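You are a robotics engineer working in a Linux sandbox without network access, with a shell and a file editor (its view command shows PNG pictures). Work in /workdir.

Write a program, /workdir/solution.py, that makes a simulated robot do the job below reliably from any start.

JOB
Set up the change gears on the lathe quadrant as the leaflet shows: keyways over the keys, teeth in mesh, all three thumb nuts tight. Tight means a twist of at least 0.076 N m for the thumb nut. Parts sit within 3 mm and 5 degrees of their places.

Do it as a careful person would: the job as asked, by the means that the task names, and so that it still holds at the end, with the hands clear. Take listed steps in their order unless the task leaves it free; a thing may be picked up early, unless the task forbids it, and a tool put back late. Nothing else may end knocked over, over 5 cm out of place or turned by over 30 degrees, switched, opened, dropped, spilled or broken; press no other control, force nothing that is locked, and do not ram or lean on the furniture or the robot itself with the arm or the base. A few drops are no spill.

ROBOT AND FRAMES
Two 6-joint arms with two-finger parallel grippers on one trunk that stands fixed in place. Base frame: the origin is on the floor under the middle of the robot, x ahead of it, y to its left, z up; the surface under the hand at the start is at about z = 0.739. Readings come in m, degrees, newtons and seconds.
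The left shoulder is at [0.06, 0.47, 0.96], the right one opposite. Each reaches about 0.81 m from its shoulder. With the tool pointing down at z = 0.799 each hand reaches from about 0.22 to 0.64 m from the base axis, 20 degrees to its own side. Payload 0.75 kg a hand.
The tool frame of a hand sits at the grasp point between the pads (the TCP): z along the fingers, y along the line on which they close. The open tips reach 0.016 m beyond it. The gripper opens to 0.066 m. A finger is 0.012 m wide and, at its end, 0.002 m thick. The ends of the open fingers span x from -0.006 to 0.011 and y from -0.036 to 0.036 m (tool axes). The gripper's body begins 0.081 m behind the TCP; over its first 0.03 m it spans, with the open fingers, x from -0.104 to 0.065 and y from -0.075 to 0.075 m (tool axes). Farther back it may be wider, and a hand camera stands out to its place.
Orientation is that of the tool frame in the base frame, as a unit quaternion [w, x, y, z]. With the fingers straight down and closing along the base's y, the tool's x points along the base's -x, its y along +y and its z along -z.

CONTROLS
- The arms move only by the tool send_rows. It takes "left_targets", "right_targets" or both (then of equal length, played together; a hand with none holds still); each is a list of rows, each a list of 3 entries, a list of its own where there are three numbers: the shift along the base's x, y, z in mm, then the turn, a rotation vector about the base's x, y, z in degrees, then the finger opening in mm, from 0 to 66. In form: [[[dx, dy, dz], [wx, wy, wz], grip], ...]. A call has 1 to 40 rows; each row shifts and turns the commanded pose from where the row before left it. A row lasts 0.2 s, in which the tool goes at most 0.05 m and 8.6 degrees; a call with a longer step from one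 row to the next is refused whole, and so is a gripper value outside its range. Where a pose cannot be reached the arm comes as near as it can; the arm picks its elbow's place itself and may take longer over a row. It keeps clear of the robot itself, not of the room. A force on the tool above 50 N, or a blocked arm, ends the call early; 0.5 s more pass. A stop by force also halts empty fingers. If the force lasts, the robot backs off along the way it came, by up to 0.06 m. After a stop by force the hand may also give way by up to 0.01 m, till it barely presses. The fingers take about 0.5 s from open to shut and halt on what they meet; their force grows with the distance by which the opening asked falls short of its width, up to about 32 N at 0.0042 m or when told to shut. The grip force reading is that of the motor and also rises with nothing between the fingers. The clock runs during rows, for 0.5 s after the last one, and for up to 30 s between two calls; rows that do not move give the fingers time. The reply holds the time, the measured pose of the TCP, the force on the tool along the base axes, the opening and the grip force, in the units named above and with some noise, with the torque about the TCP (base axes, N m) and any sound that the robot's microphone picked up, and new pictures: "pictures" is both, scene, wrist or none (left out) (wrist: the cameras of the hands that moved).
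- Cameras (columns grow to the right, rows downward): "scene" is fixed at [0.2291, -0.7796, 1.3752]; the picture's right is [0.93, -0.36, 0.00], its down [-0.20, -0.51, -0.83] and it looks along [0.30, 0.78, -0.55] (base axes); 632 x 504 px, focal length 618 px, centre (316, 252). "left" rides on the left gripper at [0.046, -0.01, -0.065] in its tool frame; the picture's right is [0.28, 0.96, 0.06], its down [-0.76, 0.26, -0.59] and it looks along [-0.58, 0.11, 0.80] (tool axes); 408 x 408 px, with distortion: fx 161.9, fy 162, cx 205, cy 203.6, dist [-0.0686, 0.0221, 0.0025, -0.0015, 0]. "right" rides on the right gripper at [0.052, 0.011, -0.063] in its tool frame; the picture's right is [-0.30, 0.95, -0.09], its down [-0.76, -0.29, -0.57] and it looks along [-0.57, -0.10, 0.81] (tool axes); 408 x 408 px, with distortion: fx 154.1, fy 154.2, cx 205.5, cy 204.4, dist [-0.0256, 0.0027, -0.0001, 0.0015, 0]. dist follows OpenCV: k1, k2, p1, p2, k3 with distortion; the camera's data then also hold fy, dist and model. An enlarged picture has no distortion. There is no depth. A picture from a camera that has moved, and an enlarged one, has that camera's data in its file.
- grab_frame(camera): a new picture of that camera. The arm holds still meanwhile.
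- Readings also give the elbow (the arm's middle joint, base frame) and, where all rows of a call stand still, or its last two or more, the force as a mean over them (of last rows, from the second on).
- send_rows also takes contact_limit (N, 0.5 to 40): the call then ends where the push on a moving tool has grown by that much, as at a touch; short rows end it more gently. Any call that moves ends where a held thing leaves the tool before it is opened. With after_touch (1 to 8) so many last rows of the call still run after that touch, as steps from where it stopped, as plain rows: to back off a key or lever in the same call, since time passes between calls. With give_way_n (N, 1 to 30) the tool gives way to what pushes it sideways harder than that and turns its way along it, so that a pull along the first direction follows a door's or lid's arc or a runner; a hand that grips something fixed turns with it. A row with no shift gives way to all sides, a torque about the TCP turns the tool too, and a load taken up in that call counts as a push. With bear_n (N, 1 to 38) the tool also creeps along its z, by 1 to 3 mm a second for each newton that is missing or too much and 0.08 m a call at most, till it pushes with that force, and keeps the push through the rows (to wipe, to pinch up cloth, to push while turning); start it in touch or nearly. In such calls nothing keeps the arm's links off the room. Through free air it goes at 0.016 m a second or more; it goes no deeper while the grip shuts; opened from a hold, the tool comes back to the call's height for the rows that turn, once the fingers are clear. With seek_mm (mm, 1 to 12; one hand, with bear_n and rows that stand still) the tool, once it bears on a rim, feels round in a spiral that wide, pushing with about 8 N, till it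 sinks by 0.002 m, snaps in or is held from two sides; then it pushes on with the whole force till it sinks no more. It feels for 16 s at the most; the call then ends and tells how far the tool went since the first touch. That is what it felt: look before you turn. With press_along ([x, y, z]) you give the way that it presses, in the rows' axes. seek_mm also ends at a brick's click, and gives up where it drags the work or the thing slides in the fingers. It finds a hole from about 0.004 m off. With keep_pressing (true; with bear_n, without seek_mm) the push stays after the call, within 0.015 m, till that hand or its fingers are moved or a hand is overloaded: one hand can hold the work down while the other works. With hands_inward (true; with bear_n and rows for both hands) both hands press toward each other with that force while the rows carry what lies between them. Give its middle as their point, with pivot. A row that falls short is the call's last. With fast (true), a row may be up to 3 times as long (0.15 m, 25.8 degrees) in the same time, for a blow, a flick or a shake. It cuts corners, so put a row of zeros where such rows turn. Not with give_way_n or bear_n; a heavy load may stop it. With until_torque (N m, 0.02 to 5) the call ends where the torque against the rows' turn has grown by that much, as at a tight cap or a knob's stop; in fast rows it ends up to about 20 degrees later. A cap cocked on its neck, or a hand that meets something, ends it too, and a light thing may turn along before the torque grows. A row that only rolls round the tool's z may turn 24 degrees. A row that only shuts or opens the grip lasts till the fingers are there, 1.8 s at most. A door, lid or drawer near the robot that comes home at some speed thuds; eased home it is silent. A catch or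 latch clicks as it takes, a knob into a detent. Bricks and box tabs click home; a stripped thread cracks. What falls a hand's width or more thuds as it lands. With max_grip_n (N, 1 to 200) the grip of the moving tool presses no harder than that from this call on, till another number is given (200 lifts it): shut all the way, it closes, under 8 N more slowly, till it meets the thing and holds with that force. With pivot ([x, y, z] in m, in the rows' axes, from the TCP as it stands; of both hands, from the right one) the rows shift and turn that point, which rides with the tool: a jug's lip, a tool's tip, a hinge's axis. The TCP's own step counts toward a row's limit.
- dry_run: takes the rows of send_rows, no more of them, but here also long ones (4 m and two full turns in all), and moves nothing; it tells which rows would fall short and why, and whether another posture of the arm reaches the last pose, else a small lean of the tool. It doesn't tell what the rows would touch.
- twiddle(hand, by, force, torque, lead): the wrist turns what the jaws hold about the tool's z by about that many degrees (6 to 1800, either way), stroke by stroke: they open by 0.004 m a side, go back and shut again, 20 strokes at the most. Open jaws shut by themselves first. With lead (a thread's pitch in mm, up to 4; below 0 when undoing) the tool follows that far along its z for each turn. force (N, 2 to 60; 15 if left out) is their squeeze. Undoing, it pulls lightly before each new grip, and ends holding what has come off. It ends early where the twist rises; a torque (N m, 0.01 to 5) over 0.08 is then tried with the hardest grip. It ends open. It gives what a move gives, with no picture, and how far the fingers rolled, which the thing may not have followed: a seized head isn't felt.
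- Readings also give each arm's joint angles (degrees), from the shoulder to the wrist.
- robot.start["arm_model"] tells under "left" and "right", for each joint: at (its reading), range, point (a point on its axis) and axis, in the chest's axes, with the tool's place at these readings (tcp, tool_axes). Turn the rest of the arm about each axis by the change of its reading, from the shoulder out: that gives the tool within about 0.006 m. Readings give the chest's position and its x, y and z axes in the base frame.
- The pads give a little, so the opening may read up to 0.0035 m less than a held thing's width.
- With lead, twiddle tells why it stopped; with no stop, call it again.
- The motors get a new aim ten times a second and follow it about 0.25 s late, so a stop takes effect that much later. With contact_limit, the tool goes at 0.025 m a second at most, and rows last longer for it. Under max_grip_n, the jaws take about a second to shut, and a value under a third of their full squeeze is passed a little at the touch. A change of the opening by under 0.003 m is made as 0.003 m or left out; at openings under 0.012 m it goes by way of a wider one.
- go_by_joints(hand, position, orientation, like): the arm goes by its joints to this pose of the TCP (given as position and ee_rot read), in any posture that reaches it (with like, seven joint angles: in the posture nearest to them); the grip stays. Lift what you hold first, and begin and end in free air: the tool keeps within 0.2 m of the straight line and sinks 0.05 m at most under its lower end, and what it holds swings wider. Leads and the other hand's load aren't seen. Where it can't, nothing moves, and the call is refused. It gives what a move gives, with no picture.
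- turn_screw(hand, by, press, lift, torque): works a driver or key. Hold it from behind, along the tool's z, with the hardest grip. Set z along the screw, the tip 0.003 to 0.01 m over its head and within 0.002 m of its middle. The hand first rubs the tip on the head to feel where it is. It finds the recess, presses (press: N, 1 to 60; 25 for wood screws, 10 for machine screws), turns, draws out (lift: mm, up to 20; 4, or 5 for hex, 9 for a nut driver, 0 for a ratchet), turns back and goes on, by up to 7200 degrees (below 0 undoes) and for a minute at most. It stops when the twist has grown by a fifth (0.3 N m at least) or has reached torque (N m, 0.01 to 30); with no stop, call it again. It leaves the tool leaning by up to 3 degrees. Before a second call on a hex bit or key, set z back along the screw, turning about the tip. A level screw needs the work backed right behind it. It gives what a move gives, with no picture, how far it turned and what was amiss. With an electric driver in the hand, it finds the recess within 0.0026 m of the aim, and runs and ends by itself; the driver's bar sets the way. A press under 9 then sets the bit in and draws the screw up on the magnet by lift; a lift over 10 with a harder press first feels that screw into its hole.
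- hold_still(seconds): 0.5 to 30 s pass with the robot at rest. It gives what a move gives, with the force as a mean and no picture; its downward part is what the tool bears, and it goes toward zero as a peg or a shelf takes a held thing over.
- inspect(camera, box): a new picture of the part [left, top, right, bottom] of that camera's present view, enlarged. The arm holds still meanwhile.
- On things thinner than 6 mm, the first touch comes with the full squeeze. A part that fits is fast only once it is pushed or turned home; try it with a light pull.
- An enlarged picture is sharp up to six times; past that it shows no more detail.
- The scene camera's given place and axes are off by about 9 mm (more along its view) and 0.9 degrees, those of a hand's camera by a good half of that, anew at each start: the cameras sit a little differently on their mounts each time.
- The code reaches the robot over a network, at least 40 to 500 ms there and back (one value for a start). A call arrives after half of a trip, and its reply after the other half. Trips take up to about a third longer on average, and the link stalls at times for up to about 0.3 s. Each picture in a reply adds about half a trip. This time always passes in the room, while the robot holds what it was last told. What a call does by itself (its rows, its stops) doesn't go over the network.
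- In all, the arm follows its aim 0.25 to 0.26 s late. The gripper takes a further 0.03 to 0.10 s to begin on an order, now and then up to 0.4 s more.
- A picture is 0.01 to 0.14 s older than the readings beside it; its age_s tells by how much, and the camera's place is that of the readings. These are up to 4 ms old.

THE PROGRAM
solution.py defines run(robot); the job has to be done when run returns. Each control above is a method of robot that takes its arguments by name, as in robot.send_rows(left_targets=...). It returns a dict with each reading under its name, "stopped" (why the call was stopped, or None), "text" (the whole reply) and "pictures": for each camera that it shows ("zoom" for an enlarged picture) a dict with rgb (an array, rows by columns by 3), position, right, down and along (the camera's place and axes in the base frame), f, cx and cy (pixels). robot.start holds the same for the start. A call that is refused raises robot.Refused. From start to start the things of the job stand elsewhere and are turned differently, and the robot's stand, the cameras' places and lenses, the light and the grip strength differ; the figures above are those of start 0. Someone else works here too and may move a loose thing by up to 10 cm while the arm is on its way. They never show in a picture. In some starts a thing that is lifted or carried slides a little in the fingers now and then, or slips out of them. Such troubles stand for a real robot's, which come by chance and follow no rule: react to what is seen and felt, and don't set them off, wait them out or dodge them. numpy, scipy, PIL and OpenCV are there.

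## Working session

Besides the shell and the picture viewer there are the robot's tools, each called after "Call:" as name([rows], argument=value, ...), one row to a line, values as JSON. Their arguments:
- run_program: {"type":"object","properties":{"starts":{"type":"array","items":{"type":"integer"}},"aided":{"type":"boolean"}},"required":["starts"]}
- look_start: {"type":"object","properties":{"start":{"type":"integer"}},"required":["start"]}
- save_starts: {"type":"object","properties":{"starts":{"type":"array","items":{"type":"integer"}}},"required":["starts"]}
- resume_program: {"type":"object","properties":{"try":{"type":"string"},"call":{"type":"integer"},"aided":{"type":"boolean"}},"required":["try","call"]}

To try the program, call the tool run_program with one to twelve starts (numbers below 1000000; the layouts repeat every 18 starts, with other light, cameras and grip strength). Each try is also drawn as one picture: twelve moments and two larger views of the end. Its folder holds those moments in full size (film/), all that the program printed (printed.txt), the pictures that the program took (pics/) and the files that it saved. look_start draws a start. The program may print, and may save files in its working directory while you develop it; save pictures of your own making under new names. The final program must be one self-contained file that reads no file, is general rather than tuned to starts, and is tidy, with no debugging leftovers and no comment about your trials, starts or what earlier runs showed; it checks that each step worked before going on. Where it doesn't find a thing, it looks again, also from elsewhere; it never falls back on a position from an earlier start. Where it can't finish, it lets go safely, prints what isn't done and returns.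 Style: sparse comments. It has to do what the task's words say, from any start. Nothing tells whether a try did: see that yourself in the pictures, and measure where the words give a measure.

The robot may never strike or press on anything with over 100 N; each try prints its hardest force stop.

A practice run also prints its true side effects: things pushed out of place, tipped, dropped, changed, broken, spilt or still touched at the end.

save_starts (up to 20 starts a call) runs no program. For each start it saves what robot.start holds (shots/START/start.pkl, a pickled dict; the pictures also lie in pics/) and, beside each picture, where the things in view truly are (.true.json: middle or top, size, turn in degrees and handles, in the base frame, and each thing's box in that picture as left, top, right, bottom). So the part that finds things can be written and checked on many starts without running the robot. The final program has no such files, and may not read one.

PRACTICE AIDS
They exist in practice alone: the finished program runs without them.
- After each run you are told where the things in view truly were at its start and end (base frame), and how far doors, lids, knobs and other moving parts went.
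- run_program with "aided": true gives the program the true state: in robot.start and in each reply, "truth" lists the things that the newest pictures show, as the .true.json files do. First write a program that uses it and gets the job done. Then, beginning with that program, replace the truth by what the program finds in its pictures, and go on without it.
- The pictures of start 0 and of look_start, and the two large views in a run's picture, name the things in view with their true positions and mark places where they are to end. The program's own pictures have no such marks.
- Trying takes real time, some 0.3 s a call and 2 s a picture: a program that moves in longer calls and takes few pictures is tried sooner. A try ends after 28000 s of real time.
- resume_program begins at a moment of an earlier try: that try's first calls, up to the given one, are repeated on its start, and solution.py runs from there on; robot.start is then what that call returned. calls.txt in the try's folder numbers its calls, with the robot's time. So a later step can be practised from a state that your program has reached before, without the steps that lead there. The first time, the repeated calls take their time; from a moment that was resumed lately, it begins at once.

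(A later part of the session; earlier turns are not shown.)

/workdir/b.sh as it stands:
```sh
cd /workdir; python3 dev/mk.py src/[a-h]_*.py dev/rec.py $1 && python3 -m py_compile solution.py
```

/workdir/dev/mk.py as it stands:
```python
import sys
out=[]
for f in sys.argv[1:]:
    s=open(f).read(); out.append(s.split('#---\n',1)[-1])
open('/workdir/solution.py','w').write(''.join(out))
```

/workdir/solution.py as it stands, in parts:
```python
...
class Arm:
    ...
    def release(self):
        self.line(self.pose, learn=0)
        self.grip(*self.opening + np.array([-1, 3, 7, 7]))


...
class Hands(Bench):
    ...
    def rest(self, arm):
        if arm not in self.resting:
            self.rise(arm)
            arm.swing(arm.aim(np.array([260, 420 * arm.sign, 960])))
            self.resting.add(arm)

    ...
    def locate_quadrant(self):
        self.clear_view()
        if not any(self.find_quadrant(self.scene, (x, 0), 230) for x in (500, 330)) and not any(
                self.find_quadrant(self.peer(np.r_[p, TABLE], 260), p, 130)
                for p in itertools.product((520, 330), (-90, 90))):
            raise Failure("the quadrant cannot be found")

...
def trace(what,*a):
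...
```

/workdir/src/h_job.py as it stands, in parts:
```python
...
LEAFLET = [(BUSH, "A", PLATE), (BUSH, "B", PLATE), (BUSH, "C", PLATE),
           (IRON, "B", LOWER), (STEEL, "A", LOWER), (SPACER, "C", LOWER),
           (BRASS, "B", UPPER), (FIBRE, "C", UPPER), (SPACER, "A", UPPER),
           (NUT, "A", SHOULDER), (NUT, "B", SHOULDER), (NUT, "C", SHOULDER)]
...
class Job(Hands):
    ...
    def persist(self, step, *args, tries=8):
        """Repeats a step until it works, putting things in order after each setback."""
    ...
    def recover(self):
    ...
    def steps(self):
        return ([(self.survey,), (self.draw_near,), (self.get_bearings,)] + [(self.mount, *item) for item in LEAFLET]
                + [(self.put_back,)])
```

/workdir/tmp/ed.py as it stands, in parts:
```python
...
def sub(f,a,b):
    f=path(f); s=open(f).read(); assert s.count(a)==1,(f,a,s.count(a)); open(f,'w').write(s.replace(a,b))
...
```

```bash
cd /workdir && cat src/h_job.py
```

```text
from g_hands import *
#---


# ---------------------------------------------------------------- the job

LEAFLET = [(BUSH, "A", PLATE), (BUSH, "B", PLATE), (BUSH, "C", PLATE),
           (IRON, "B", LOWER), (STEEL, "A", LOWER), (SPACER, "C", LOWER),
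           (BRASS, "B", UPPER), (FIBRE, "C", UPPER), (SPACER, "A", UPPER),
           (NUT, "A", SHOULDER), (NUT, "B", SHOULDER), (NUT, "C", SHOULDER)]
KEY_TURNS = {"A": -0.8, "B": 0.0, "C": -3.0}
TIGHT_FITS = GEARS + [SPACER]
MATES = {STEEL: IRON, FIBRE: BRASS}
PITCH, STROKE = 1.25, 290


class Job(Hands):

    def __init__(self, robot):
        super().__init__(robot)
        self.refused, self.keys, self.home = robot.Refused, dict(KEY_TURNS), None

    def persist(self, step, *args, tries=8):
        """Repeats a step until it works, putting things in order after each setback."""
        trouble = None
        for self.setbacks in range(tries):
            try:
                if trouble:
                    self.recover()
                return step(*args)
            except (Setback, self.refused) as setback:
                trouble = setback
                trace("SETBACK", setback)
        raise Failure(trouble)

    def recover(self):
        for arm in self.arms:
            if arm.part and arm.opening < 6:
                self.let_go(arm, None)
            elif arm.part:
                self.set_aside(arm)
            elif arm.gap < arm.opening:
                arm.release()
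        if not self.quadrant.found:
            self.locate_quadrant()

    def survey(self):
        self.locate_quadrant()
        for arm in self.arms:
            if not any(self.see_fingers(self.peer(self.quadrant.pose[:3, 3] + dx * X, 170, arm).arm)
                       for dx in (-120, -190, -50, 20)):
                raise Failure(f"the {arm.side} camera does not show the fingers")
            self.persist(self.calibrate, arm, [(170, 20, 0, 0), (120, 10, 45, 0), (150, 35, -45, 15),
                                               (110, 10, 0, -15), (200, 10, -20, 0)], tries=3)
        self.clear_view()
        self.map_boards(self.scene.snap(around([450, 0, TABLE], [300, 640, 0])))
        self.search(self.scene, PATCHES)
        self.home = self.quadrant.pose

    def draw_near(self):
        """Brings the quadrant to where both hands can work on it from straight above."""
        self.locate_parts()
        middle = apply(self.home, np.r_[np.add(STUDS["A"], STUDS["C"]) / 2, 0])
        dx = max(285 - middle[0], STAND[0] + 35 - apply(self.home, FOOTPRINT * self.belief.scale)[:, 0].min())
        self.move_quadrant([pose([dx, y - middle[1], 0]) @ self.home for y in (0, 15, -15)], STUD, PLATE)

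    def get_bearings(self):
        for arm in self.arms[::-1]:
            self.rise(arm)
            arm.grip(66)
            self.calibrate(arm, [(90, 0, roll, 0) for roll in (-140, -70, 0, 70, 140)])

    def meshing(self, kind, stud, near):
        """The turn of the gear, next to `near`, at which its teeth fall between those of its mate."""
        if kind not in MATES:
            return near
        line = heading(np.subtract(STUDS[stud], STUDS["B"]))
        turn = line + 180 + (MATES[kind].teeth * (line - self.keys["B"]) - 180) / kind.teeth
        return near + wrap(turn - near, 360 / kind.teeth)

    def coax(self, arm, T, twist):
        """Stirs a part that has caught at `T`. Gives how far that let it sink."""
        lead = np.zeros(6)
        for stir in (0.7, 1.0, 1.3):
            arm.bear(nudge(T, lead), 4, stir, twist)
            error = offset(arm.pose, T)
            trace("coax", stir, error.round(1))
            if error[2] < -1.2:
                return -error[2]
            lead[:2] -= 0.6 * error[:2]
        return 0

    def press(self, arm, at, z, bottom, most):
        """Pushes down through the poses `at(z)`, no harder than it takes. Gives the height that it got to."""
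        force, lead = 5, np.zeros(6)
        for _ in range(30):
            arm.bear(nudge(at(z - 1), lead), force)
            error = offset(arm.pose, at(z))
            if arm.stopped:
                return z
            z += error[2] / self.belief.scale
            trace("press", force, z, error.round(1), tshow(arm))
            if z < bottom - 2.5 or (force == most and error[2] > -0.5):
                break
            force = min(force + 5 * (error[2] > -3), most)
            lead[:2] = np.clip(lead - 0.4 * error, -3, 3)[:2]
        arm.bear(at(z), 2)
        return z

    def thread(self, arm, stud, bottom):
        """Lowers the held part over its stud. Where it stays caught, lifts it, looks and aims anew."""
        kind, turn = arm.part.kind, self.keys[stud]
        if bottom == UPPER:
            turn += 0.8 * (self.meshing(kind, stud, turn) - turn)

        def at(z):
            return putting(arm, kind, self.quadrant.seat(stud, z, turn), arm.hold)

        z = TIP + 12
        self.travel(arm, at(z))
        for attempt in range(8):
            self.watch_hold(arm)
            self.watch_quadrant(arm)
            if angle(at(z)[:3, 2], -Z) > 10:
                raise Setback(f"the {kind.name} has swung between the fingers")
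            if z > TIP + 5:
                arm.settle(at(TIP + 5), 1.3, 3)
            z = min(z, (SHOULDER if kind in TIGHT_FITS else TIP) + 3.3)
            sunk = arm.settle(at(z), 0.6, 6) < 1.8
            while sunk:
                z = self.lower(arm, at, z, bottom - 3)
                trace("thread", kind.name, stud, attempt, z, bottom, tshow(arm))
                if z < bottom + 1.3:
                    return
                sunk = self.coax(arm, at(z), min(attempt, 4))
                z -= sunk
                if kind in TIGHT_FITS and z < SHOULDER + 1:
                    z, sunk = self.press(arm, at, z, SHOULDER, 12), False
                    if z < SHOULDER - 2 and self.engaged(arm):
                        turn = self.meshing(kind, stud, KEY_TURNS[stud]) if bottom == LOWER else turn
                        self.lower(arm, at, z, bottom - 3)
                        return
            z = max(z, SHOULDER if kind in TIGHT_FITS else 0) + 5
            arm.line(at(z), learn=0)
        raise Setback(f"the {kind.name} does not go over stud {stud}")

    def engaged(self, arm):
        """Tells whether the held part has gone onto the bush, rather than tipped between the fingers."""
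        self.watch_hold(arm)
        T = inv(self.quadrant.pose) @ arm.pose @ arm.hold
        trace("engaged", T[2, 3] / self.belief.scale, angle(T[:3, 2], Z))
        return T[2, 3] / self.belief.scale < SHOULDER - 1 and angle(T[:3, 2], Z) < 5

    def examine(self, kind, stud, z):
        """Pose of the part that is about that high on the stud, seen from the stud's foot; None if it is not there."""
        camera = self.peer(self.quadrant.seat(stud, z + kind.height)[:3, 3], 70, self.working)
        self.watch_quadrant(camera.arm, 2.5, 2)
        for doubt in ((1.5, 2, 3), (4, 5, 5)):
            guess = self.quadrant.seat(stud, z, self.keys[stud])
            T = self.measure(camera, kind.on_stud(z), guess, *doubt)
            if T is not None and norm(offset(T, guess)[:2]) < 2.5:
                T = inv(self.quadrant.seat(stud, 0)) @ T
                self.keys[stud] = heading(T[:3, 0])
                trace("EXAMINE", kind.name, stud, (offset(T, np.eye(4)) / [1, 1, self.belief.scale, 1, 1, 1]).round(1), tshow(camera.arm))
                return pose(T[:3, 3] / self.belief.scale, T)
        return None

    def nearest_part(self, kind, stud):
        self.locate_parts()
        loose = [part for part in self.parts if part.kind is kind and part.place == "table"]
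        if not loose:
            raise Failure(f"no {kind.name} can be found")
        return min(loose, key=lambda part: norm(part.middle - self.quadrant.seat(stud, UPPER)[:3, 3]))

    def fetch(self, part, stud, bottom):
        """Puts the part on its stud, or, where the grip does not suit that, on the table for a better one."""
        kind, seat = part.kind, self.quadrant.seat(stud, bottom, self.keys[stud])
        arm = self.pick(part, seat)
        T = putting(arm, kind, seat, arm.hold)
        if self.suits(arm, kind, T, self.obstacles(seat[:3, 3])) > 60 or not arm.reaches(T, 0.4):
            return self.set_aside(arm)
        self.thread(arm, stud, TIP if kind is NUT else bottom)
        if kind is NUT:
            arm.roll(120, PITCH)
        self.let_go(arm, "table")

    def push_home(self, kind, stud, T, bottom):
        """Presses a tight part down its bush with the fingertips, nearer to its high side. Gives its new pose."""
        arm, aside, start = self.working, np.clip(np.degrees(T[2, 0]) * 3, -4, 4), max(T[2, 3], UPPER) + 4

        def at(z):
            seat = self.quadrant.seat(stud, z + kind.height, self.keys[stud]) @ pose(aside * (T[2, 3] < bottom + 4) * X)
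            inward = seat[:3, 0] @ (seat[:3, 3] - arm.chain.shoulder) < 0
            return seat @ spin(180 * inward) @ pose(R=DOWN) @ pose(-FINGER_TIP.mean(0) * [1, 0, 1])

        self.travel(arm, at(TIP + 15))
        self.watch_quadrant(arm)
        arm.grip(*[(20.2 if kind is SPACER else 22) * self.belief.scale] * 3)
        arm.settle(at(start), 0.6, 5)
        z = self.lower(arm, at, start, bottom - 3)
        if z > bottom + 8:
            self.keys[stud] = self.meshing(kind, stud, self.keys[stud])
        z = self.press(arm, at, z, bottom, 42)
        return self.quadrant.seat(stud, max(z, bottom), self.keys[stud])

    def mount(self, kind, stud, bottom):
        """Looks how far the part has got and does what is left, until it is seen on its seat."""
        pushes = 0
        for _ in range(12):
            part = self.nearest_part(kind, stud)
            if kind in MATES:
                self.examine(MATES[kind], "B", bottom)
            x, y, z = apply(inv(self.quadrant.seat(stud, 0)), part.pose[:3, 3]) / self.belief.scale
            T = self.examine(kind, stud, max(z, bottom)) if np.hypot(x, y) < 15 else None
            if T is None or T[2, 3] > {BUSH: PLATE + 2, NUT: TIP + 2}.get(kind, SHOULDER):
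                if kind in TIGHT_FITS and T is None:
                    self.examine(BUSH_TOP, stud, PLATE)
                self.fetch(part, stud, bottom)
            elif kind in TIGHT_FITS and max(T[2, 3] - bottom - 0.5, angle(T[:3, 2], Z)) > 1 + 0.3 * min(pushes, 4):
                part.put(self.push_home(kind, stud, T, bottom), 3, 2, 5)
                pushes += 1
            else:
                if kind is NUT:
                    self.tighten(part, stud, T[2, 3])
                part.place = "stud"
                return self.quadrant.fitted.append((kind, np.r_[STUDS[stud], bottom]))
        raise Setback(f"the {kind.name} does not go home on stud {stud}")

    def tighten(self, nut, stud, z):
        """Runs the nut down stroke by stroke, until on its seat it has twice stopped the turning fingers."""
        arm, scale, stops = self.nearest_arm(nut.middle), self.belief.scale, 0

        def where():
            seat = self.quadrant.seat(stud, z)
            return grasp(NUT, seat, scale, heading(seat[:3, 3] - arm.chain.shoulder) + STROKE / 2, 0)

        def look():
            nonlocal z
            self.watch_quadrant(arm, 1.5, 2)
            T = self.measure(arm.camera, NUT.on_stud(z), self.quadrant.seat(stud, z), 1, 0.5, 1)
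            if T is None:
                raise Setback(f"the nut is not seen on stud {stud}")
            nut.put(T, 3, 2, 5)
            z = (T[2, 3] - self.quadrant.pose[2, 3]) / scale

        self.travel(arm, raised(where(), 30))
        arm.grip(self.opening_for(NUT))
        self.close_in(arm, where, 9, look)
        for _ in range(15):
            arm.settle(where(), 0.45)
            if not arm.clasp(NUT.width * scale):
                raise Setback(f"the fingers missed the nut on stud {stud}")
            arm.roll(STROKE, PITCH, until_torque=0.06)
            trace("rolled", stud, z, arm.q[5], RB.last[arm.side + "_moment"][2], arm.opening, bool(arm.stopped), tshow(arm))
            stops = stops + 1 if arm.stopped and z < SHOULDER + 2.6 else 0
            if stops:
                arm.roll(np.clip(arm.q[5] + 168, 1, 30), step=4)
                trace("pull", arm.q[5], RB.last[arm.side + "_moment"][2], arm.opening, tshow(arm))
            arm.grip(self.opening_for(NUT))
            if stops == 2:
                return self.rise(arm)
            arm.roll(wrap(heading(arm.pose[:3, 1]) - heading(where()[:3, 1]) + 160) - 160, step=22)
            look()
        raise Setback(f"the nut on stud {stud} does not get tight")

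    def put_back(self):
        self.move_quadrant([self.home], SPACER, UPPER)

    def steps(self):
        return ([(self.survey,), (self.draw_near,), (self.get_bearings,)] + [(self.mount, *item) for item in LEAFLET]
                + [(self.put_back,)])
```

```bash
cd /workdir && cat src/f_bench.py; sed -n 1,174p src/c_shapes.py
```

```text
from e_arm import *
#---


# ---------------------------------------------------------------- finding the things on the table

TABLE, BOARD, PEG = 739, 12, 20
STAND = (165, 845)  # front and top of the robot's stand
MATCH = 0.33
KIT = [BUSH] * 3 + GEARS + [SPACER] * 2 + [NUT] * 3
PATCHES = list(itertools.product((260, 440, 620), (-440, -220, 0, 220, 440)))
CELL = 4
CELLS = np.stack(np.meshgrid(np.arange(160, 760, CELL), np.arange(-640, 640, CELL), indexing="ij"), -1)


class Part(Frame):
    """`place` is "table", "hand", "stud" or, as long as it is not known, None."""
    blur = 0.005

    def __init__(self, belief, kind):
        super().__init__(belief)
        self.kind, self.points, self.place, self.key_known = kind, kind.points, None, False

    def outline(self, eye):
        return self.kind.outline(eye) if self.key_known or self.kind.teeth else self.kind.body(eye)

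    @property
    def middle(self):
        return apply(self.pose, self.kind.height / 2 * Z)


class Quadrant(Frame):
    """The plate with all that has been fitted to it."""
    points = np.vstack([FOOTPRINT, FOOTPRINT + 22 * Z, STUD_RINGS[:, :3]])

    def __init__(self, belief):
        super().__init__(belief, pose(TABLE * Z))
        self.fitted, self.found = [(BOSS, BOSS_AT)], False

    def seat(self, stud, z, turn=0.0):
        return self.pose @ pose(np.r_[STUDS[stud], z] * self.belief.scale) @ spin(turn)

    @property
    def solids(self):
        return np.vstack([STUD_SOLIDS] + [kind.solids + [x, y, 0, 0, z, z] for kind, (x, y, z) in self.fitted])

    def outline(self, eye):
        edges = [plate_outline(eye)] + [moved(pose(p), kind.body(eye - p)) for kind, p in self.fitted]
        return unhidden(np.vstack(edges), eye, self.solids)


def scan(camera, view, centre, radius, kind, tilt):
    """Likely poses of such a part in a square of the table, with their scores."""
    C, scale, found = camera.pose, camera.belief.scale, []
    n = int(22 * radius / norm(C[:3, 3] - centre)) + 1
    for cell in itertools.product((2 * np.arange(n) + 1 - n) * radius / n, repeat=2):
        P = apply(inv(C), centre + [*cell, 0])
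        uv, pixels = view.uv(P), 1.45 * radius / n * view.f / max(P[2], 1)
        if P[2] < 50 or (uv < -pixels).any() or (uv > view.size + pixels).any():
            continue
        step = max(2, round((2.4 if kind.teeth else 1) * view.f / norm(C[:3, 3] - centre)))
        reach = int(pixels / step) + 1
        for stance in kind.stances(tilt):
            p = centre + [*cell, 0] + stance[:3, 3] * scale
            T = pose(apply(inv(C), p) / scale, inv(C) @ stance)
            edges = kind.sketch(inv(T)[:3, 3])
            _, score, _, at = cv2.minMaxLoc(slide(view, T, edges[::1 + len(edges) // 160], reach, step))
            ray = C[:3, :3] @ view.rays(view.uv(T[:3, 3]) + (np.array(at) - reach) * step)
            found.append((score, pose(C[:3, 3] + ray * (p[2] - C[2, 3]) / ray[2], stance)))
    return sorted(found, key=lambda f: -f[0])


def sight_point(eye, p, z):
    """Where the line of sight through `p` is at that height."""
    return eye + (p - eye) * (z - eye[2]) / (p[2] - eye[2])


def distinct(points, distance):
    kept = []
    for p in points:
        if all(norm(p - other) > distance for other in kept):
            kept.append(p)
    return kept


def likeness(kind, fit):
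    """Above MATCH where the fit shows such a part: a gear by its teeth, the rest by edges running every way."""
    view = fit.views[0]
    if kind.teeth:
        hits, shown = view.support(fit.T, kind.marks[len(kind.key):])
        return hits.sum() / max(shown.sum(), 40)
    edges = kind.body(inv(fit.T)[:3, 3])
    hits, shown = view.support(fit.T, edges, max(0.25 * view.f / norm(fit.T[:3, 3]), 0.9))
    share = (view.project(fit.T, edges)[2] @ circle(1, 0)[:8, :2].T) ** 2
    return (hits @ share / np.maximum(shown @ share, 0.2 * len(edges))).min()


def keyed(kind, fit, most, margin=0.0):
    """The fitted pose, turned by up to `most` to where the picture best shows the key, and how clearly it does."""
    step, scored = 360 / (kind.teeth or 240), []
    for turn in step * np.arange(-round(most / step), round(most / step) + 1):
        T = fit.T @ spin(turn)
        edges = unhidden(kind.key, inv(T)[:3, 3], kind.solids)
        hits, shown = fit.views[0].support(T, edges) if len(edges) else (0, 0)
        scored.append((np.sum(hits - 0.3 * shown) + margin * (turn == 0) - 1e-4 * abs(turn), turn))
    best, turn = max(scored)
    rival = max(score for score, other in scored if abs(wrap(other - turn)) > 9)
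    trace("keyed", kind.name, turn, best, rival)
    return fit.T @ spin(turn), best - rival


class Bench:
    """The robot's picture of the table."""

    def __init__(self, robot):
        self.belief = Belief()
        self.arms = [Arm(robot, side, self.belief) for side in ("left", "right")]
        self.scene = Camera(robot, "scene", self.belief)
        self.quadrant = Quadrant(self.belief)
        self.parts = [Part(self.belief, kind) for kind in KIT]
        self.board_map = None

    @property
    def table(self):
        return self.quadrant.pose[2, 3] + FOOT

    @property
    def missing(self):
        return [part for part in self.parts if not part.place]

    def look(self, camera, thing, tries=12):
        """Measures the thing where it is expected. Gives the fit, or None if it is not there."""
        _, cov = self.belief.predict(camera, None, thing)
        margin = 3 + 3 * np.sqrt(min(cov[0, 0], cov[1, 1]))
        view = camera.snap(apply(thing.pose, thing.points * self.belief.scale), margin)
        if camera.arm and camera.arm.part:
            view.hide(view.uv(apply(camera.to_view(camera.arm.pose @ camera.arm.hold), camera.arm.part.points)))
        guess, cov = self.belief.predict(camera, view.q, thing)
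        fit = locate([view], thing.outline, guess, 1.5 * cov + spread(guess, 1, 0.5, 0.5), tries)
        score = fit.score * min(fit.seen / 0.2, 0.9) if thing is self.quadrant else likeness(thing.kind, fit)
        trace("look", camera, thing, fit, score, guess)
        if score < MATCH:
            return None
        self.belief.observe(camera, thing, fit)
        return fit

    def find_quadrant(self, camera, centre, radius):
        centre, found = np.r_[centre, TABLE], []
        view = camera.snap(around(centre, [radius + 30, radius + 30, 20]))
        for boss in distinct([T[:3, 3] for _, T in scan(camera, view, centre, radius, BOSS, 0)], 30)[:4]:
            for turn in range(0, 360, 4):
                T = camera.to_view(pose(boss) @ spin(turn) @ pose(-BOSS_AT * self.belief.scale))
                found.append((slide(view, T, self.quadrant.outline(inv(T)[:3, 3])[::3], 3, 4).max(), T))
        found.sort(key=lambda f: -f[0])
        fits = [locate([view], self.quadrant.outline, T, spread(T, 6, 2, 3, 0.05 * norm(T[:3, 3])), 40)
                for _, T in found[:4]]
        best = max(fits, key=lambda fit: fit.merit, default=None)
        if not best or best.score < 0.35:
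            return False
        T = camera.to_base(best.T)
        self.quadrant.put(pose(sight_point(camera.pose[:3, 3], T[:3, 3], TABLE), spin(heading(T[:3, 0]))), 20, 9, 5)
        self.belief.observe(camera, self.quadrant, best)
        self.quadrant.found = bool(self.look(camera, self.quadrant))
        return self.quadrant.found

    def snap_unknown(self, camera, points, margin=0.0):
        """A picture in which the parts that are already known are ignored."""
        view, Q = camera.snap(points, margin), camera.to_view(self.quadrant.pose)
        known = [(part.kind, camera.to_view(part.pose)) for part in self.parts if part.place == "table"]
        for kind, T in known + [(kind, Q @ pose(p)) for kind, p in self.quadrant.fitted]:
            if T[2, 3] > 50:
                view.hide(view.uv(apply(T, kind.points * 0.9)))
        return view

    def identify(self, camera, spot, kinds):
        """The kind of the part at this spot, if any, with its tilt and fit."""
        view, results = self.snap_unknown(camera, [spot + 8 * Z], 48), []
        for kind in kinds:
            for tilt in (0, 20) if kind.teeth else (0, 30, 60, 90, 180)[:5 - (kind is SPACER)]:
                for _, T in scan(camera, view, spot, 12, kind, tilt)[:1 + (tilt == 90)]:
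                    T = camera.to_view(T)
                    cov = spread(T, 1.5, 10 if tilt % 180 else 1, 4, 12)
                    fit = locate([view], kind.outline if kind.teeth else kind.body, T, cov, 20, 2)
                    score = likeness(kind, fit)
                    if score > MATCH + 0.07 * (kind not in GEARS):
                        results.append((score + (kind in GEARS) + 0.05 * (tilt == 0), kind, tilt, fit))
        trace("identify", camera, spot, *max(results, key=lambda r: r[0], default=(0,)))
        return max(results, key=lambda r: r[0], default=[None] * 4)[1:]

    def search(self, camera, patches, radius=110):
        """Looks in these squares of the table for the parts whose place is not known."""
        wanted, proposals, spots = [part.kind for part in self.missing], {}, []
        eye, level = camera.pose[:3, 3], self.table + BOARD
        for centre in (np.r_[patch, level] for patch in patches if wanted):
            view = self.snap_unknown(camera, around(centre, [radius + 25, radius + 25, 20]))
            for kind in dict.fromkeys(wanted):
                for tilt in (0, 80) if kind in (BUSH, NUT) else (0,):
                    proposals.setdefault((kind, tilt), []).extend(scan(camera, view, centre, radius, kind, tilt))
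        for (kind, tilt), found in proposals.items():
            found = sorted((f for f in found if f[0] > 0.07 and f[1][0, 3] > CELLS[0, 0, 0]), key=lambda f: -f[0])
            places = distinct([np.r_[apply(T, kind.height / 2 * Z)[:2], level] for _, T in found[:150]], 20)
            spots += [(i + tilt / 25, p) for i, p in enumerate(places[:len(wanted) + 5])]
        for spot in distinct([p for _, p in sorted(spots, key=lambda s: s[0])], 10):
            missing = {part.kind: part for part in self.missing}
            if not missing or self.taken(eye, spot + 8 * Z):
                continue
            kind, tilt, fit = self.identify(camera, spot, GEARS + [kind for kind in missing if not kind.teeth])
            if kind in missing and not self.taken(eye, apply(camera.to_base(fit.T), kind.height / 2 * Z)):
                T, part = camera.to_base(fit.T), missing[kind]
                rest = self.table + kind.stances(tilt)[0][2, 3] + (BOARD / 2 if kind in (BUSH, NUT) else PEG)
                part.put(pose(sight_point(eye, T[:3, 3], rest), T), 20, 8, 5, 5)
                self.belief.observe(camera, part, fit)
                part.place, part.key_known = "table", False

    def taken(self, eye, p):
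        return any(norm(sight_point(eye, p, part.middle[2]) - part.middle) < 0.5 * part.kind.radius + 9
                   for part in self.parts if part.place == "table")

    def map_boards(self, view):
        """Maps the distance to the boards, which are told from the table by their warmer colour."""
        C = inv(self.scene.pose)
        table = np.median(view.sample(view.uv(apply(C @ self.quadrant.pose, FOOTPRINT * [1.15, 1.7, 1]))), axis=0)
        wood, free = np.ones(CELLS.shape[:2], np.uint8), np.ones(CELLS.shape[:2], np.uint8)
        for z in (self.table, self.table + BOARD):
            uv = view.uv(apply(C, np.dstack([CELLS, np.full(wood.shape, z)])))
            wood &= view.shows(uv) & ((view.sample(uv) - table) @ [0, 1, 0.5] > 0.3)
        wood = cv2.morphologyEx(wood, cv2.MORPH_OPEN, cv2.getStructuringElement(cv2.MORPH_ELLIPSE, (11, 11)))
        for contour in cv2.findContours(wood, cv2.RETR_EXTERNAL, cv2.CHAIN_APPROX_SIMPLE)[0]:
            cv2.fillConvexPoly(free, np.int32(cv2.boxPoints(cv2.minAreaRect(contour)).round()), 0)
        outside, inside = (cv2.distanceTransform(mask, cv2.DIST_L2, 5) for mask in (free, 1 - free))
        self.board_map = CELL * (outside - inside)

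    def board_gap(self, P):
        i = np.clip((P[..., :2] - CELLS[0, 0]) / CELL, 0, np.array(CELLS.shape[:2]) - 1).round().astype(int)
        return self.board_map[i[..., 0], i[..., 1]]

    def obstacles(self, but=np.zeros(2), Q=None):
        """Upright cylinders (x, y, radius, top) round all things except those at `but`, with the quadrant at `Q`."""
        scale, Q = self.belief.scale, self.quadrant.pose if Q is None else Q
        plate = np.c_[RIM[::6, :2] * 0.8, np.tile([0, 14, 0, PLATE], (len(RIM[::6]), 1))]
        rows = [[*apply(Q, scale * np.r_[x, y, 0])[:2], r * scale, Q[2, 3] + top * scale]
                for x, y, _, r, _, top in np.vstack([self.quadrant.solids, plate])]
        rows += [[*part.middle[:2], part.kind.radius * scale, apply(part.pose, part.points * scale)[:, 2].max()]
                 for part in self.parts if part.place == "table"]
        return np.array([row for row in rows if norm(row[:2] - but[:2]) > 4])

    def clearance(self, P, obstacles):
        """Room between these points and all else. A gap above a thing counts twice."""
        x, y, radius, top = obstacles.T[:, :, None]
        things = np.maximum(np.hypot(P[:, 0] - x, P[:, 1] - y) - radius, 2 * (P[:, 2] - top))
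        height = P[:, 2] - self.table
        boards = np.maximum(self.board_gap(P) - 2, 2 * (height - BOARD))
        stand = np.maximum(P[:, 0] - STAND[0], P[:, 2] - STAND[1]) / 2
        return min(things.min(), boards.min(), stand.min(), 2 * height.min())

    def measure(self, camera, kind, T, shift, tilt, turn, key=30):
        """Pose of a part that is about at `T`, from one picture alone; None if it is not there."""
        view = camera.snap(apply(T, kind.points * self.belief.scale), 3 + 2 * shift)
        guess = camera.to_view(T)
        fit = locate([view], kind.outline, guess, spread(guess, shift, tilt, turn, 1.6 * shift), int(30 + 10 * tilt))
        trace("measure", camera, kind, fit, likeness(kind, fit), guess)
        return camera.to_base(keyed(kind, fit, key, 3)[0]) if likeness(kind, fit) > MATCH else None

    def study(self, camera, part):
        """Measures a loose part closely. Tells whether it is clear which way its key points."""
        part.key_known = False
        part.loosen(2, 0.3, 3)
        fit = self.look(camera, part, 30)
        if not fit:
            part.place = None
            raise Setback(f"the {part.kind.name} is not where it was")
        key, clarity = keyed(part.kind, fit, 180)
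        T = part.pose @ spin(heading((inv(part.pose) @ camera.to_base(key))[:3, 0]))
        part.loosen(0, 0, 1, level(T) if angle(T[:3, 2], Z) < 5 else T)
        part.key_known = True
        return part.kind is NUT or clarity > 3

    def see_fingers(self, arm):
        """Measures where the fingers are before the hand's camera. Tells whether they were seen well."""
        for gap in (30, 66):
            arm.grip(gap, gap)
            edges = finger_outline(arm.opening)
            view = arm.camera.snap(apply(arm.pose, edges[:, :3]), 12)
            view.hidden[:] = 0
            guess, cov = self.belief.predict(arm.camera, view.q, arm)
            cov += spread(guess, 1, 0.3, 0.3)
            starts = [guess] + [pose(p, guess) for p in around(guess[:3, 3], 1.4 * np.sqrt(cov.diagonal()[:3]))]
            fit = max((locate([view], lambda eye: edges, T, cov, 20) for T in starts), key=lambda f: f.merit)
            trace("look", arm.camera, arm, fit, fit.score, guess)
            if fit.score < 0.62:
                return False
            self.belief.observe(arm.camera, arm, fit)
        return True
from b_vision import *
#---


# ---------------------------------------------------------------- shapes of the kit, at nominal size
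# An outline is an array of edge points with their tangents. A solid is a ring:
# (x, y, inner radius, outer radius, bottom, top).

def circle(r, z, centre=(0, 0), n=None):
    n = n or int(np.clip(4 * r, 16, 72))
    a = (np.arange(n) + 0.5) * 2 * np.pi / n
    s, c = np.sin(a), np.cos(a)
    return np.stack([centre[0] + r * c, centre[1] + r * s, z + 0 * a, -s, c, 0 * a], 1)


def line(a, b, n):
    a, b = np.array(a, float), np.array(b, float)
    return np.hstack([a + (np.arange(n)[:, None] + 0.5) / n * (b - a), np.tile(unit(b - a), (n, 1))])


def polyline(points, counts):
    return np.vstack([line(a, b, n) for a, b, n in zip(points, points[1:], counts)])


def flanks(eye, r, bottom, top, centre=(0, 0)):
    d = eye[:2] - centre
    a, b = np.arctan2(d[1], d[0]), np.arccos(r / max(norm(d), r))
    feet = [centre + r * np.array([np.cos(t), np.sin(t)]) for t in (a - b, a + b)]
    return np.vstack([line([*p, bottom], [*p, top], int(top - bottom)) for p in feet])


def moved(T, edges):
    return np.hstack([apply(T, edges[:, :3]), edges[:, 3:] @ T[:3, :3].T])


def unhidden(edges, eye, solids):
    P = edges[:, :3]
    ray, clear = eye - P + 1e-6, np.ones(len(P), bool)
    for x, y, inner, outer, bottom, top in solids:
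        ends = np.sort([(bottom + 0.2 - P[:, 2]) / ray[:, 2], (top - 0.2 - P[:, 2]) / ray[:, 2]], 0).clip(0, 1)
        p, d = P[:, :2] - [x, y], ray[:, :2]
        nearest = np.clip(-(p * d).sum(1) / (d * d).sum(1), *ends)
        a, b, least = (np.hypot(*(p + d * t[:, None]).T) for t in (*ends, nearest))
        clear &= (ends[1] <= ends[0]) | (least > outer - 0.15) | (np.maximum(a, b) < inner + 0.1)
    return edges[clear]


class Kind:
    """A turned part, standing on its origin with its key or keyway along x."""

    def __init__(self, name, solids, rings, width, grip_z, key=np.zeros((0, 6)), teeth=0):
        self.name, self.width, self.grip_z, self.key, self.teeth = name, width, grip_z, key, teeth
        self.solids = np.c_[np.zeros((len(solids), 2)), solids]
        self.rings = np.vstack([circle(r, z) for r, z in rings])
        self.radius, self.height = max(width / 2, *self.solids[:, 3]), self.rings[:, 2].max()
        self.points = np.vstack([circle(self.radius, z, n=16)[:, :3] for z in (0, self.height)])
        tooth = np.vstack([line([width / 2 - 3.45, 0.7 * s, 9.63], [width / 2, 0.29 * s, 9.63], 2) for s in (-1, 1)])
        self.marks = np.vstack([key] + [moved(spin(360 * k / teeth), tooth) for k in range(teeth)])

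    def body(self, eye):
        """The edges that look the same however the part is turned about its axis."""
        sides = [] if self.teeth else [flanks(eye, *solid[3:]) for solid in self.solids]
        return unhidden(np.vstack([self.rings] + sides), eye, self.solids)

    def outline(self, eye):
        return np.vstack([self.body(eye), unhidden(self.marks, eye, self.solids)])

    def sketch(self, eye):
        """The part as it looks from afar, where teeth blur into a disc."""
        if not self.teeth:
            return self.body(eye)
        r = self.radius - 1
        edges = [circle(r, 0.5), circle(r, 9.5), circle(8.1, 9.5), flanks(eye, r, 0.5, 9.5)]
        return unhidden(np.vstack(edges), eye, self.solids)

    def on_stud(self, z):
        """The part as it looks at that height on its stud, which fills the bore."""
        kind, core = copy.copy(self), [(self.solids[0, 2] - 0.1, SHOULDER), (3.9, TIP - 1.3)]
        kind.solids = np.vstack([self.solids] + [(0, 0, -1, r, 0, max(top - z, 1)) for r, top in core])
        return kind

    def stances(self, tilt):
        """The part resting with this tilt, facing every way."""
        c, s = abs(np.cos(np.radians(tilt))), np.sin(np.radians(tilt))
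        T = pose((self.radius * s + self.height / 2 * c) * Z, rot(tilt * Y)) @ pose(-self.height / 2 * Z)
        return [spin(a) @ T for a in range(0, 360, 30 if s > 0.1 else 360)]


KEY = np.vstack([polyline([[9.6, 1.96, 3], [9.6, 1.96, 20.7], [9.6, 1.02, 22.56], [9.6, 0, 22.56]], [8, 4, 3]),
                 line([8, 1.02, 22.56], [9.6, 1.02, 22.56], 3), line([8, 1.96, 20.7], [9.6, 1.96, 20.7], 3),
                 polyline([[8, 1.96, 3], [9.6, 1.96, 3], [9.6, 0, 3]], [2, 3])])
KEY = np.vstack([KEY, KEY * [1, -1, 1, 1, -1, 1]])
KEYWAY = polyline([[8.6, 2.24, 10], [9.94, 2.24, 10], [9.94, -2.24, 10], [8.6, -2.24, 10]], [4, 10, 4])
BORE = [(8.81, 10), (8.08, 9.28), (8.08, 0.72)]


def gear(name, teeth):
    radius = 0.75 * (teeth + 2)
    return Kind(name, [(8.08, radius - 1, 0.5, 9.3)], BORE + [(12.8, 10)], 2 * radius, 2, KEYWAY, teeth)


IRON, STEEL = gear("iron gear", 36), gear("steel gear", 26)
BRASS, FIBRE = gear("brass gear", 28), gear("fibre gear", 34)
SPACER = Kind("spacer", [(8.08, 13, 0.6, 9.3)], BORE + [(12.51, 10), (13, 9.44), (13, 0.4)], 26, 2, KEYWAY)
BUSH = Kind("bush", [(5.08, 8, 3, 22.8), (5.08, 11, 0.5, 2.3)],
            [(7.49, 23.5), (8, 22.87), (5.59, 23.5), (5.08, 22.9), (11, 0.34), (11, 2.28), (10.6, 3), (5.59, 0)],
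            16, 8, KEY)
BUSH_TOP = Kind("bush", [(5.08, 8, 13, 22.8)], [(7.49, 23.5), (8, 22.87), (5.59, 23.5)], 16, 8, KEY[KEY[:, 2] > 13])
NUT = Kind("thumb nut", [(4.33, 11.8, 3.3, 13.4), (4.33, 9.5, 0.3, 3.3)],
           [(11.52, 14), (12, 13.43), (4.84, 14), (4.33, 13.45), (12, 3.3), (9.5, 0.1), (4.6, 0)], 24, 5.5)
BOSS = Kind("boss", [(15.9, 29.1, 0, 21.2)], [(29.1, 21.85), (15.9, 21.25)], 58.2, 0)
WALL = Kind("wall of the boss", [(-1, 6.6, 0, 21.2)], [(6.6, 21.2)], 14.5, 14.5)
STUD = Kind("stud", [(-1, 5, 0, 23.5)], [(5, 23.5)], 10, 9)
GEARS = [IRON, STEEL, BRASS, FIBRE]

STUDS = {"A": (-76.46, -1.91), "B": (-32.57, 14.08), "C": (8.66, -7.83)}
FOOT, PLATE, LOWER, UPPER, SHOULDER, TIP = -1.5, 16.4, 19.4, 29.4, 39.9, 47.6
BOSS_AT = 82 * X
STUD_SOLIDS = np.array([(*c, -1, r, PLATE, top) for c in STUDS.values() for r, top in ((4.9, SHOULDER), (3.9, 46.3))])
STUD_RINGS = np.vstack([circle(r, z, c) for c in STUDS.values() for r, z in ((5, PLATE), (4.9, SHOULDER), (2.93, TIP))])


def plate_rim():
    corners = np.array([[66.44, 26.78], [1.5, 58.2], [-111, 44.09], [-111, -44.09], [1.5, -58.2], [66.44, -26.78]])
    edges, last = [], corners[0]
    for i, r in enumerate((41.9, 18.6, 18.6, 41.9), 1):
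        a, b = unit(corners[i] - corners[i - 1]), unit(corners[i + 1] - corners[i])
        bend = np.arccos(a @ b)
        begin = corners[i] - a * r * np.tan(bend / 2)
        centre, t = begin + r * np.array([-a[1], a[0]]), np.arctan2(a[1], a[0]) + bend * np.arange(0.05, 1, 0.1)
        edges += [line([*last, 0], [*begin, 0], int(norm(begin - last) / 2.5)),
                  np.c_[centre[0] + r * np.sin(t), centre[1] - r * np.cos(t), 0 * t, np.cos(t), np.sin(t), 0 * t]]
        last = corners[i] + b * r * np.tan(bend / 2)
    return np.vstack(edges + [line([*last, 0], [*corners[5], 0], 24)])


RIM = plate_rim()
FOOTPRINT = np.vstack([RIM[::4, :3], circle(BOSS.radius, 0, BOSS_AT, 16)[:, :3]])


def plate_outline(eye):
    out = np.c_[RIM[:, 4], -RIM[:, 3], RIM[:, 5]]
    facing, fillet = ((eye - RIM[:, :3]) * out).sum(1), 2.1
    near, sight = facing > 0, unit(np.c_[facing + fillet, eye[2] - PLATE + fillet + 0 * facing])
    top = RIM.copy()
    top[:, :3] += out * np.where(near, -0.29, fillet * (sight[:, 1] - 1))[:, None]
    top[:, 2] = np.where(near, 14.7, PLATE - fillet * (1 + sight[:, 0]))
    sides = [flanks(eye, *side, c) for c in STUDS.values() for side in ((5, 18, 38), (4, 42.5, 46))]
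    return np.vstack([RIM[near], top, STUD_RINGS] + sides)


# Corners of a finger in the tool's frame, counted from its inner face: at the tip and farther back.
FINGER_TIP = np.array([[8.4, 0, 16.3], [-1.5, 0, 16], [8.35, 1.76, 16.3], [-1.5, 1.76, 16]])
FINGER_BACK = np.array([[19.4, 5.64, -40], [-21.6, 5.64, -40], [19.5, 26.6, -40], [-21.6, 26.6, -40]])


def finger(opening, side, back):
    return (FINGER_TIP + back * (FINGER_BACK - FINGER_TIP) + (opening / 2 - 0.09) * Y) * [1, side, 1]


def finger_outline(opening):
    edges = []
    for side in (-1, 1):
        tip, back = finger(opening, side, 0), finger(opening, side, 0.45)
        edges += [line(tip[0], tip[1], 14), line(tip[0], tip[2], 3), line(tip[1], back[1], 24),
                  line(tip[2], back[2], 24)]
    return np.vstack(edges)


def hand_points(opening):
    fingers = np.vstack([finger(opening, side, back) for side in (-1, 1) for back in (0, .07, .15, .25, .4, .6, .8, 1)])
    body = list(itertools.product(np.linspace(-104, 65, 9), np.linspace(-75, 75, 8), [-81]))
    camera = list(itertools.product((35, 55, 72), (-35, -12, 12, 35), [-62]))
    return np.vstack([fingers, (fingers[::2] + fingers[1::2]) / 2, body, camera])
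```

```bash
cd /workdir && cat > src/i_run.py <<'EOF'
from h_job import *
#---


def run(robot):
    job = Job(robot)
    try:
        for step in job.steps():
            job.persist(*step)
    except Failure as failure:
        left = [f"{kind.name} on stud {stud}" for kind, stud, _ in LEAFLET[len(job.quadrant.fitted) - 1:]]
        print(f"Stopped: {failure}. Not done: {', '.join(left) or 'sliding the quadrant back'}.")
    job.stand_clear()
EOF
cat > f.sh <<'EOF'
cd /workdir; python3 dev/mk.py src/[a-i]_*.py && sed -i '/^ *trace(/d' solution.py && python3 -m py_compile solution.py && grep -c . solution.py && ! grep -n 'trace\|tshow\|RB\b' solution.py
EOF
cat tmp/ed.py; cat tmp/s tmp/o tmp/fn.sh
cd tmp && python3 - <<'EOF'
from ed import *
sub('h_job','''    def survey(self):''','''    def stand_clear(self):
        for action in [self.let_all_go] + [lambda arm=arm: self.rest(arm) for arm in self.arms]:
            try:
                action()
            except (Setback, self.refused) as setback:
                print(f"The hands may not be clear: {setback}.")

    def survey(self):''')
sub('h_job','''    def recover(self):
        for arm''','''    def let_all_go(self):
        for arm''')
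sub('h_job','''                arm.release()
        if not self.quadrant.found:
            self.locate_quadrant()
''','''                arm.release()
''')
sub('h_job','''                if trouble:
                    self.recover()
''','''                if trouble:
                    self.let_all_go()
                if not self.quadrant.found:
                    self.locate_quadrant()
''')
sub('h_job','''    def survey(self):
        self.locate_quadrant()
''','''    def survey(self):
''')
EOF
cd /workdir; sh f.sh; sh b.sh
```

```text
import glob
def path(f): return glob.glob(f'/workdir/src/{f}_*.py')[0] if len(f)==1 else '/workdir/'+f
def sub(f,a,b):
    f=path(f); s=open(f).read(); assert s.count(a)==1,(f,a,s.count(a)); open(f,'w').write(s.replace(a,b))
def between(f,a,z,b):
    f=path(f); s=open(f).read(); assert s.count(a)==1,(f,a,s.count(a)); i=s.index(a); j=s.index(z,i+1) if z else len(s); open(f,'w').write(s[:i]+b+s[j:])
#!/bin/bash
# s RUN : setbacks and end of each start
for d in /workdir/runs/$1_*; do echo "== $(basename $d)"; awk '/ CK [0-9]/{s=$3" "$4" "$5" "$6" "$7} / SETBACK /&&!/trace/{print $1" ["s"]",substr($0,index($0,"SETBACK")+8,80)} /DONE| time |Error|Failure/{print substr($0,1,120)}' $d/out.txt; done
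#!/bin/bash
# o run [grep -E pattern] [tail n]
grep -E "${2:-.}" /workdir/runs/$1/out.txt | sed 's/  */ /g; s/\[ /[/g' | tail -${3:-1000}
r () 
{ 
    awk -v a=$2 -v b=$3 '$1>=a&&$1<=b' runs/$1/out.txt | grep -Ev "${4:-XXX}" | sed 's/  */ /g; s/\[ /[/g; s/array//g' | cut -c1-${5:-140}
}
1388Traceback (most recent call last):
  File "<stdin>", line 2, in <module>
  File "/workdir/tmp/ed.py", line 4, in sub
    f=path(f); s=open(f).read(); assert s.count(a)==1,(f,a,s.count(a)); open(f,'w').write(s.replace(a,b))
                 ~~~~^^^
FileNotFoundError: [Errno 2] No such file or directory: '/workdir/h_job'
```

```bash
cd /workdir/tmp && python3 - <<'EOF'
from ed import *
sub('h','''    def survey(self):''','''    def stand_clear(self):
        for action in [self.let_all_go] + [lambda arm=arm: self.rest(arm) for arm in self.arms]:
            try:
                action()
            except (Setback, self.refused) as setback:
                print(f"The hands may not be clear: {setback}.")

    def survey(self):''')
sub('h','''    def recover(self):
        for arm''','''    def let_all_go(self):
        for arm''')
sub('h','''                arm.release()
        if not self.quadrant.found:
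            self.locate_quadrant()
''','''                arm.release()
''')
sub('h','''                if trouble:
                    self.recover()
''','''                if trouble:
                    self.let_all_go()
                if not self.quadrant.found:
                    self.locate_quadrant()
''')
sub('h','''    def survey(self):
        self.locate_quadrant()
''','''    def survey(self):
''')
EOF
cd /workdir; sh f.sh; sh b.sh
```

```text
1393
```

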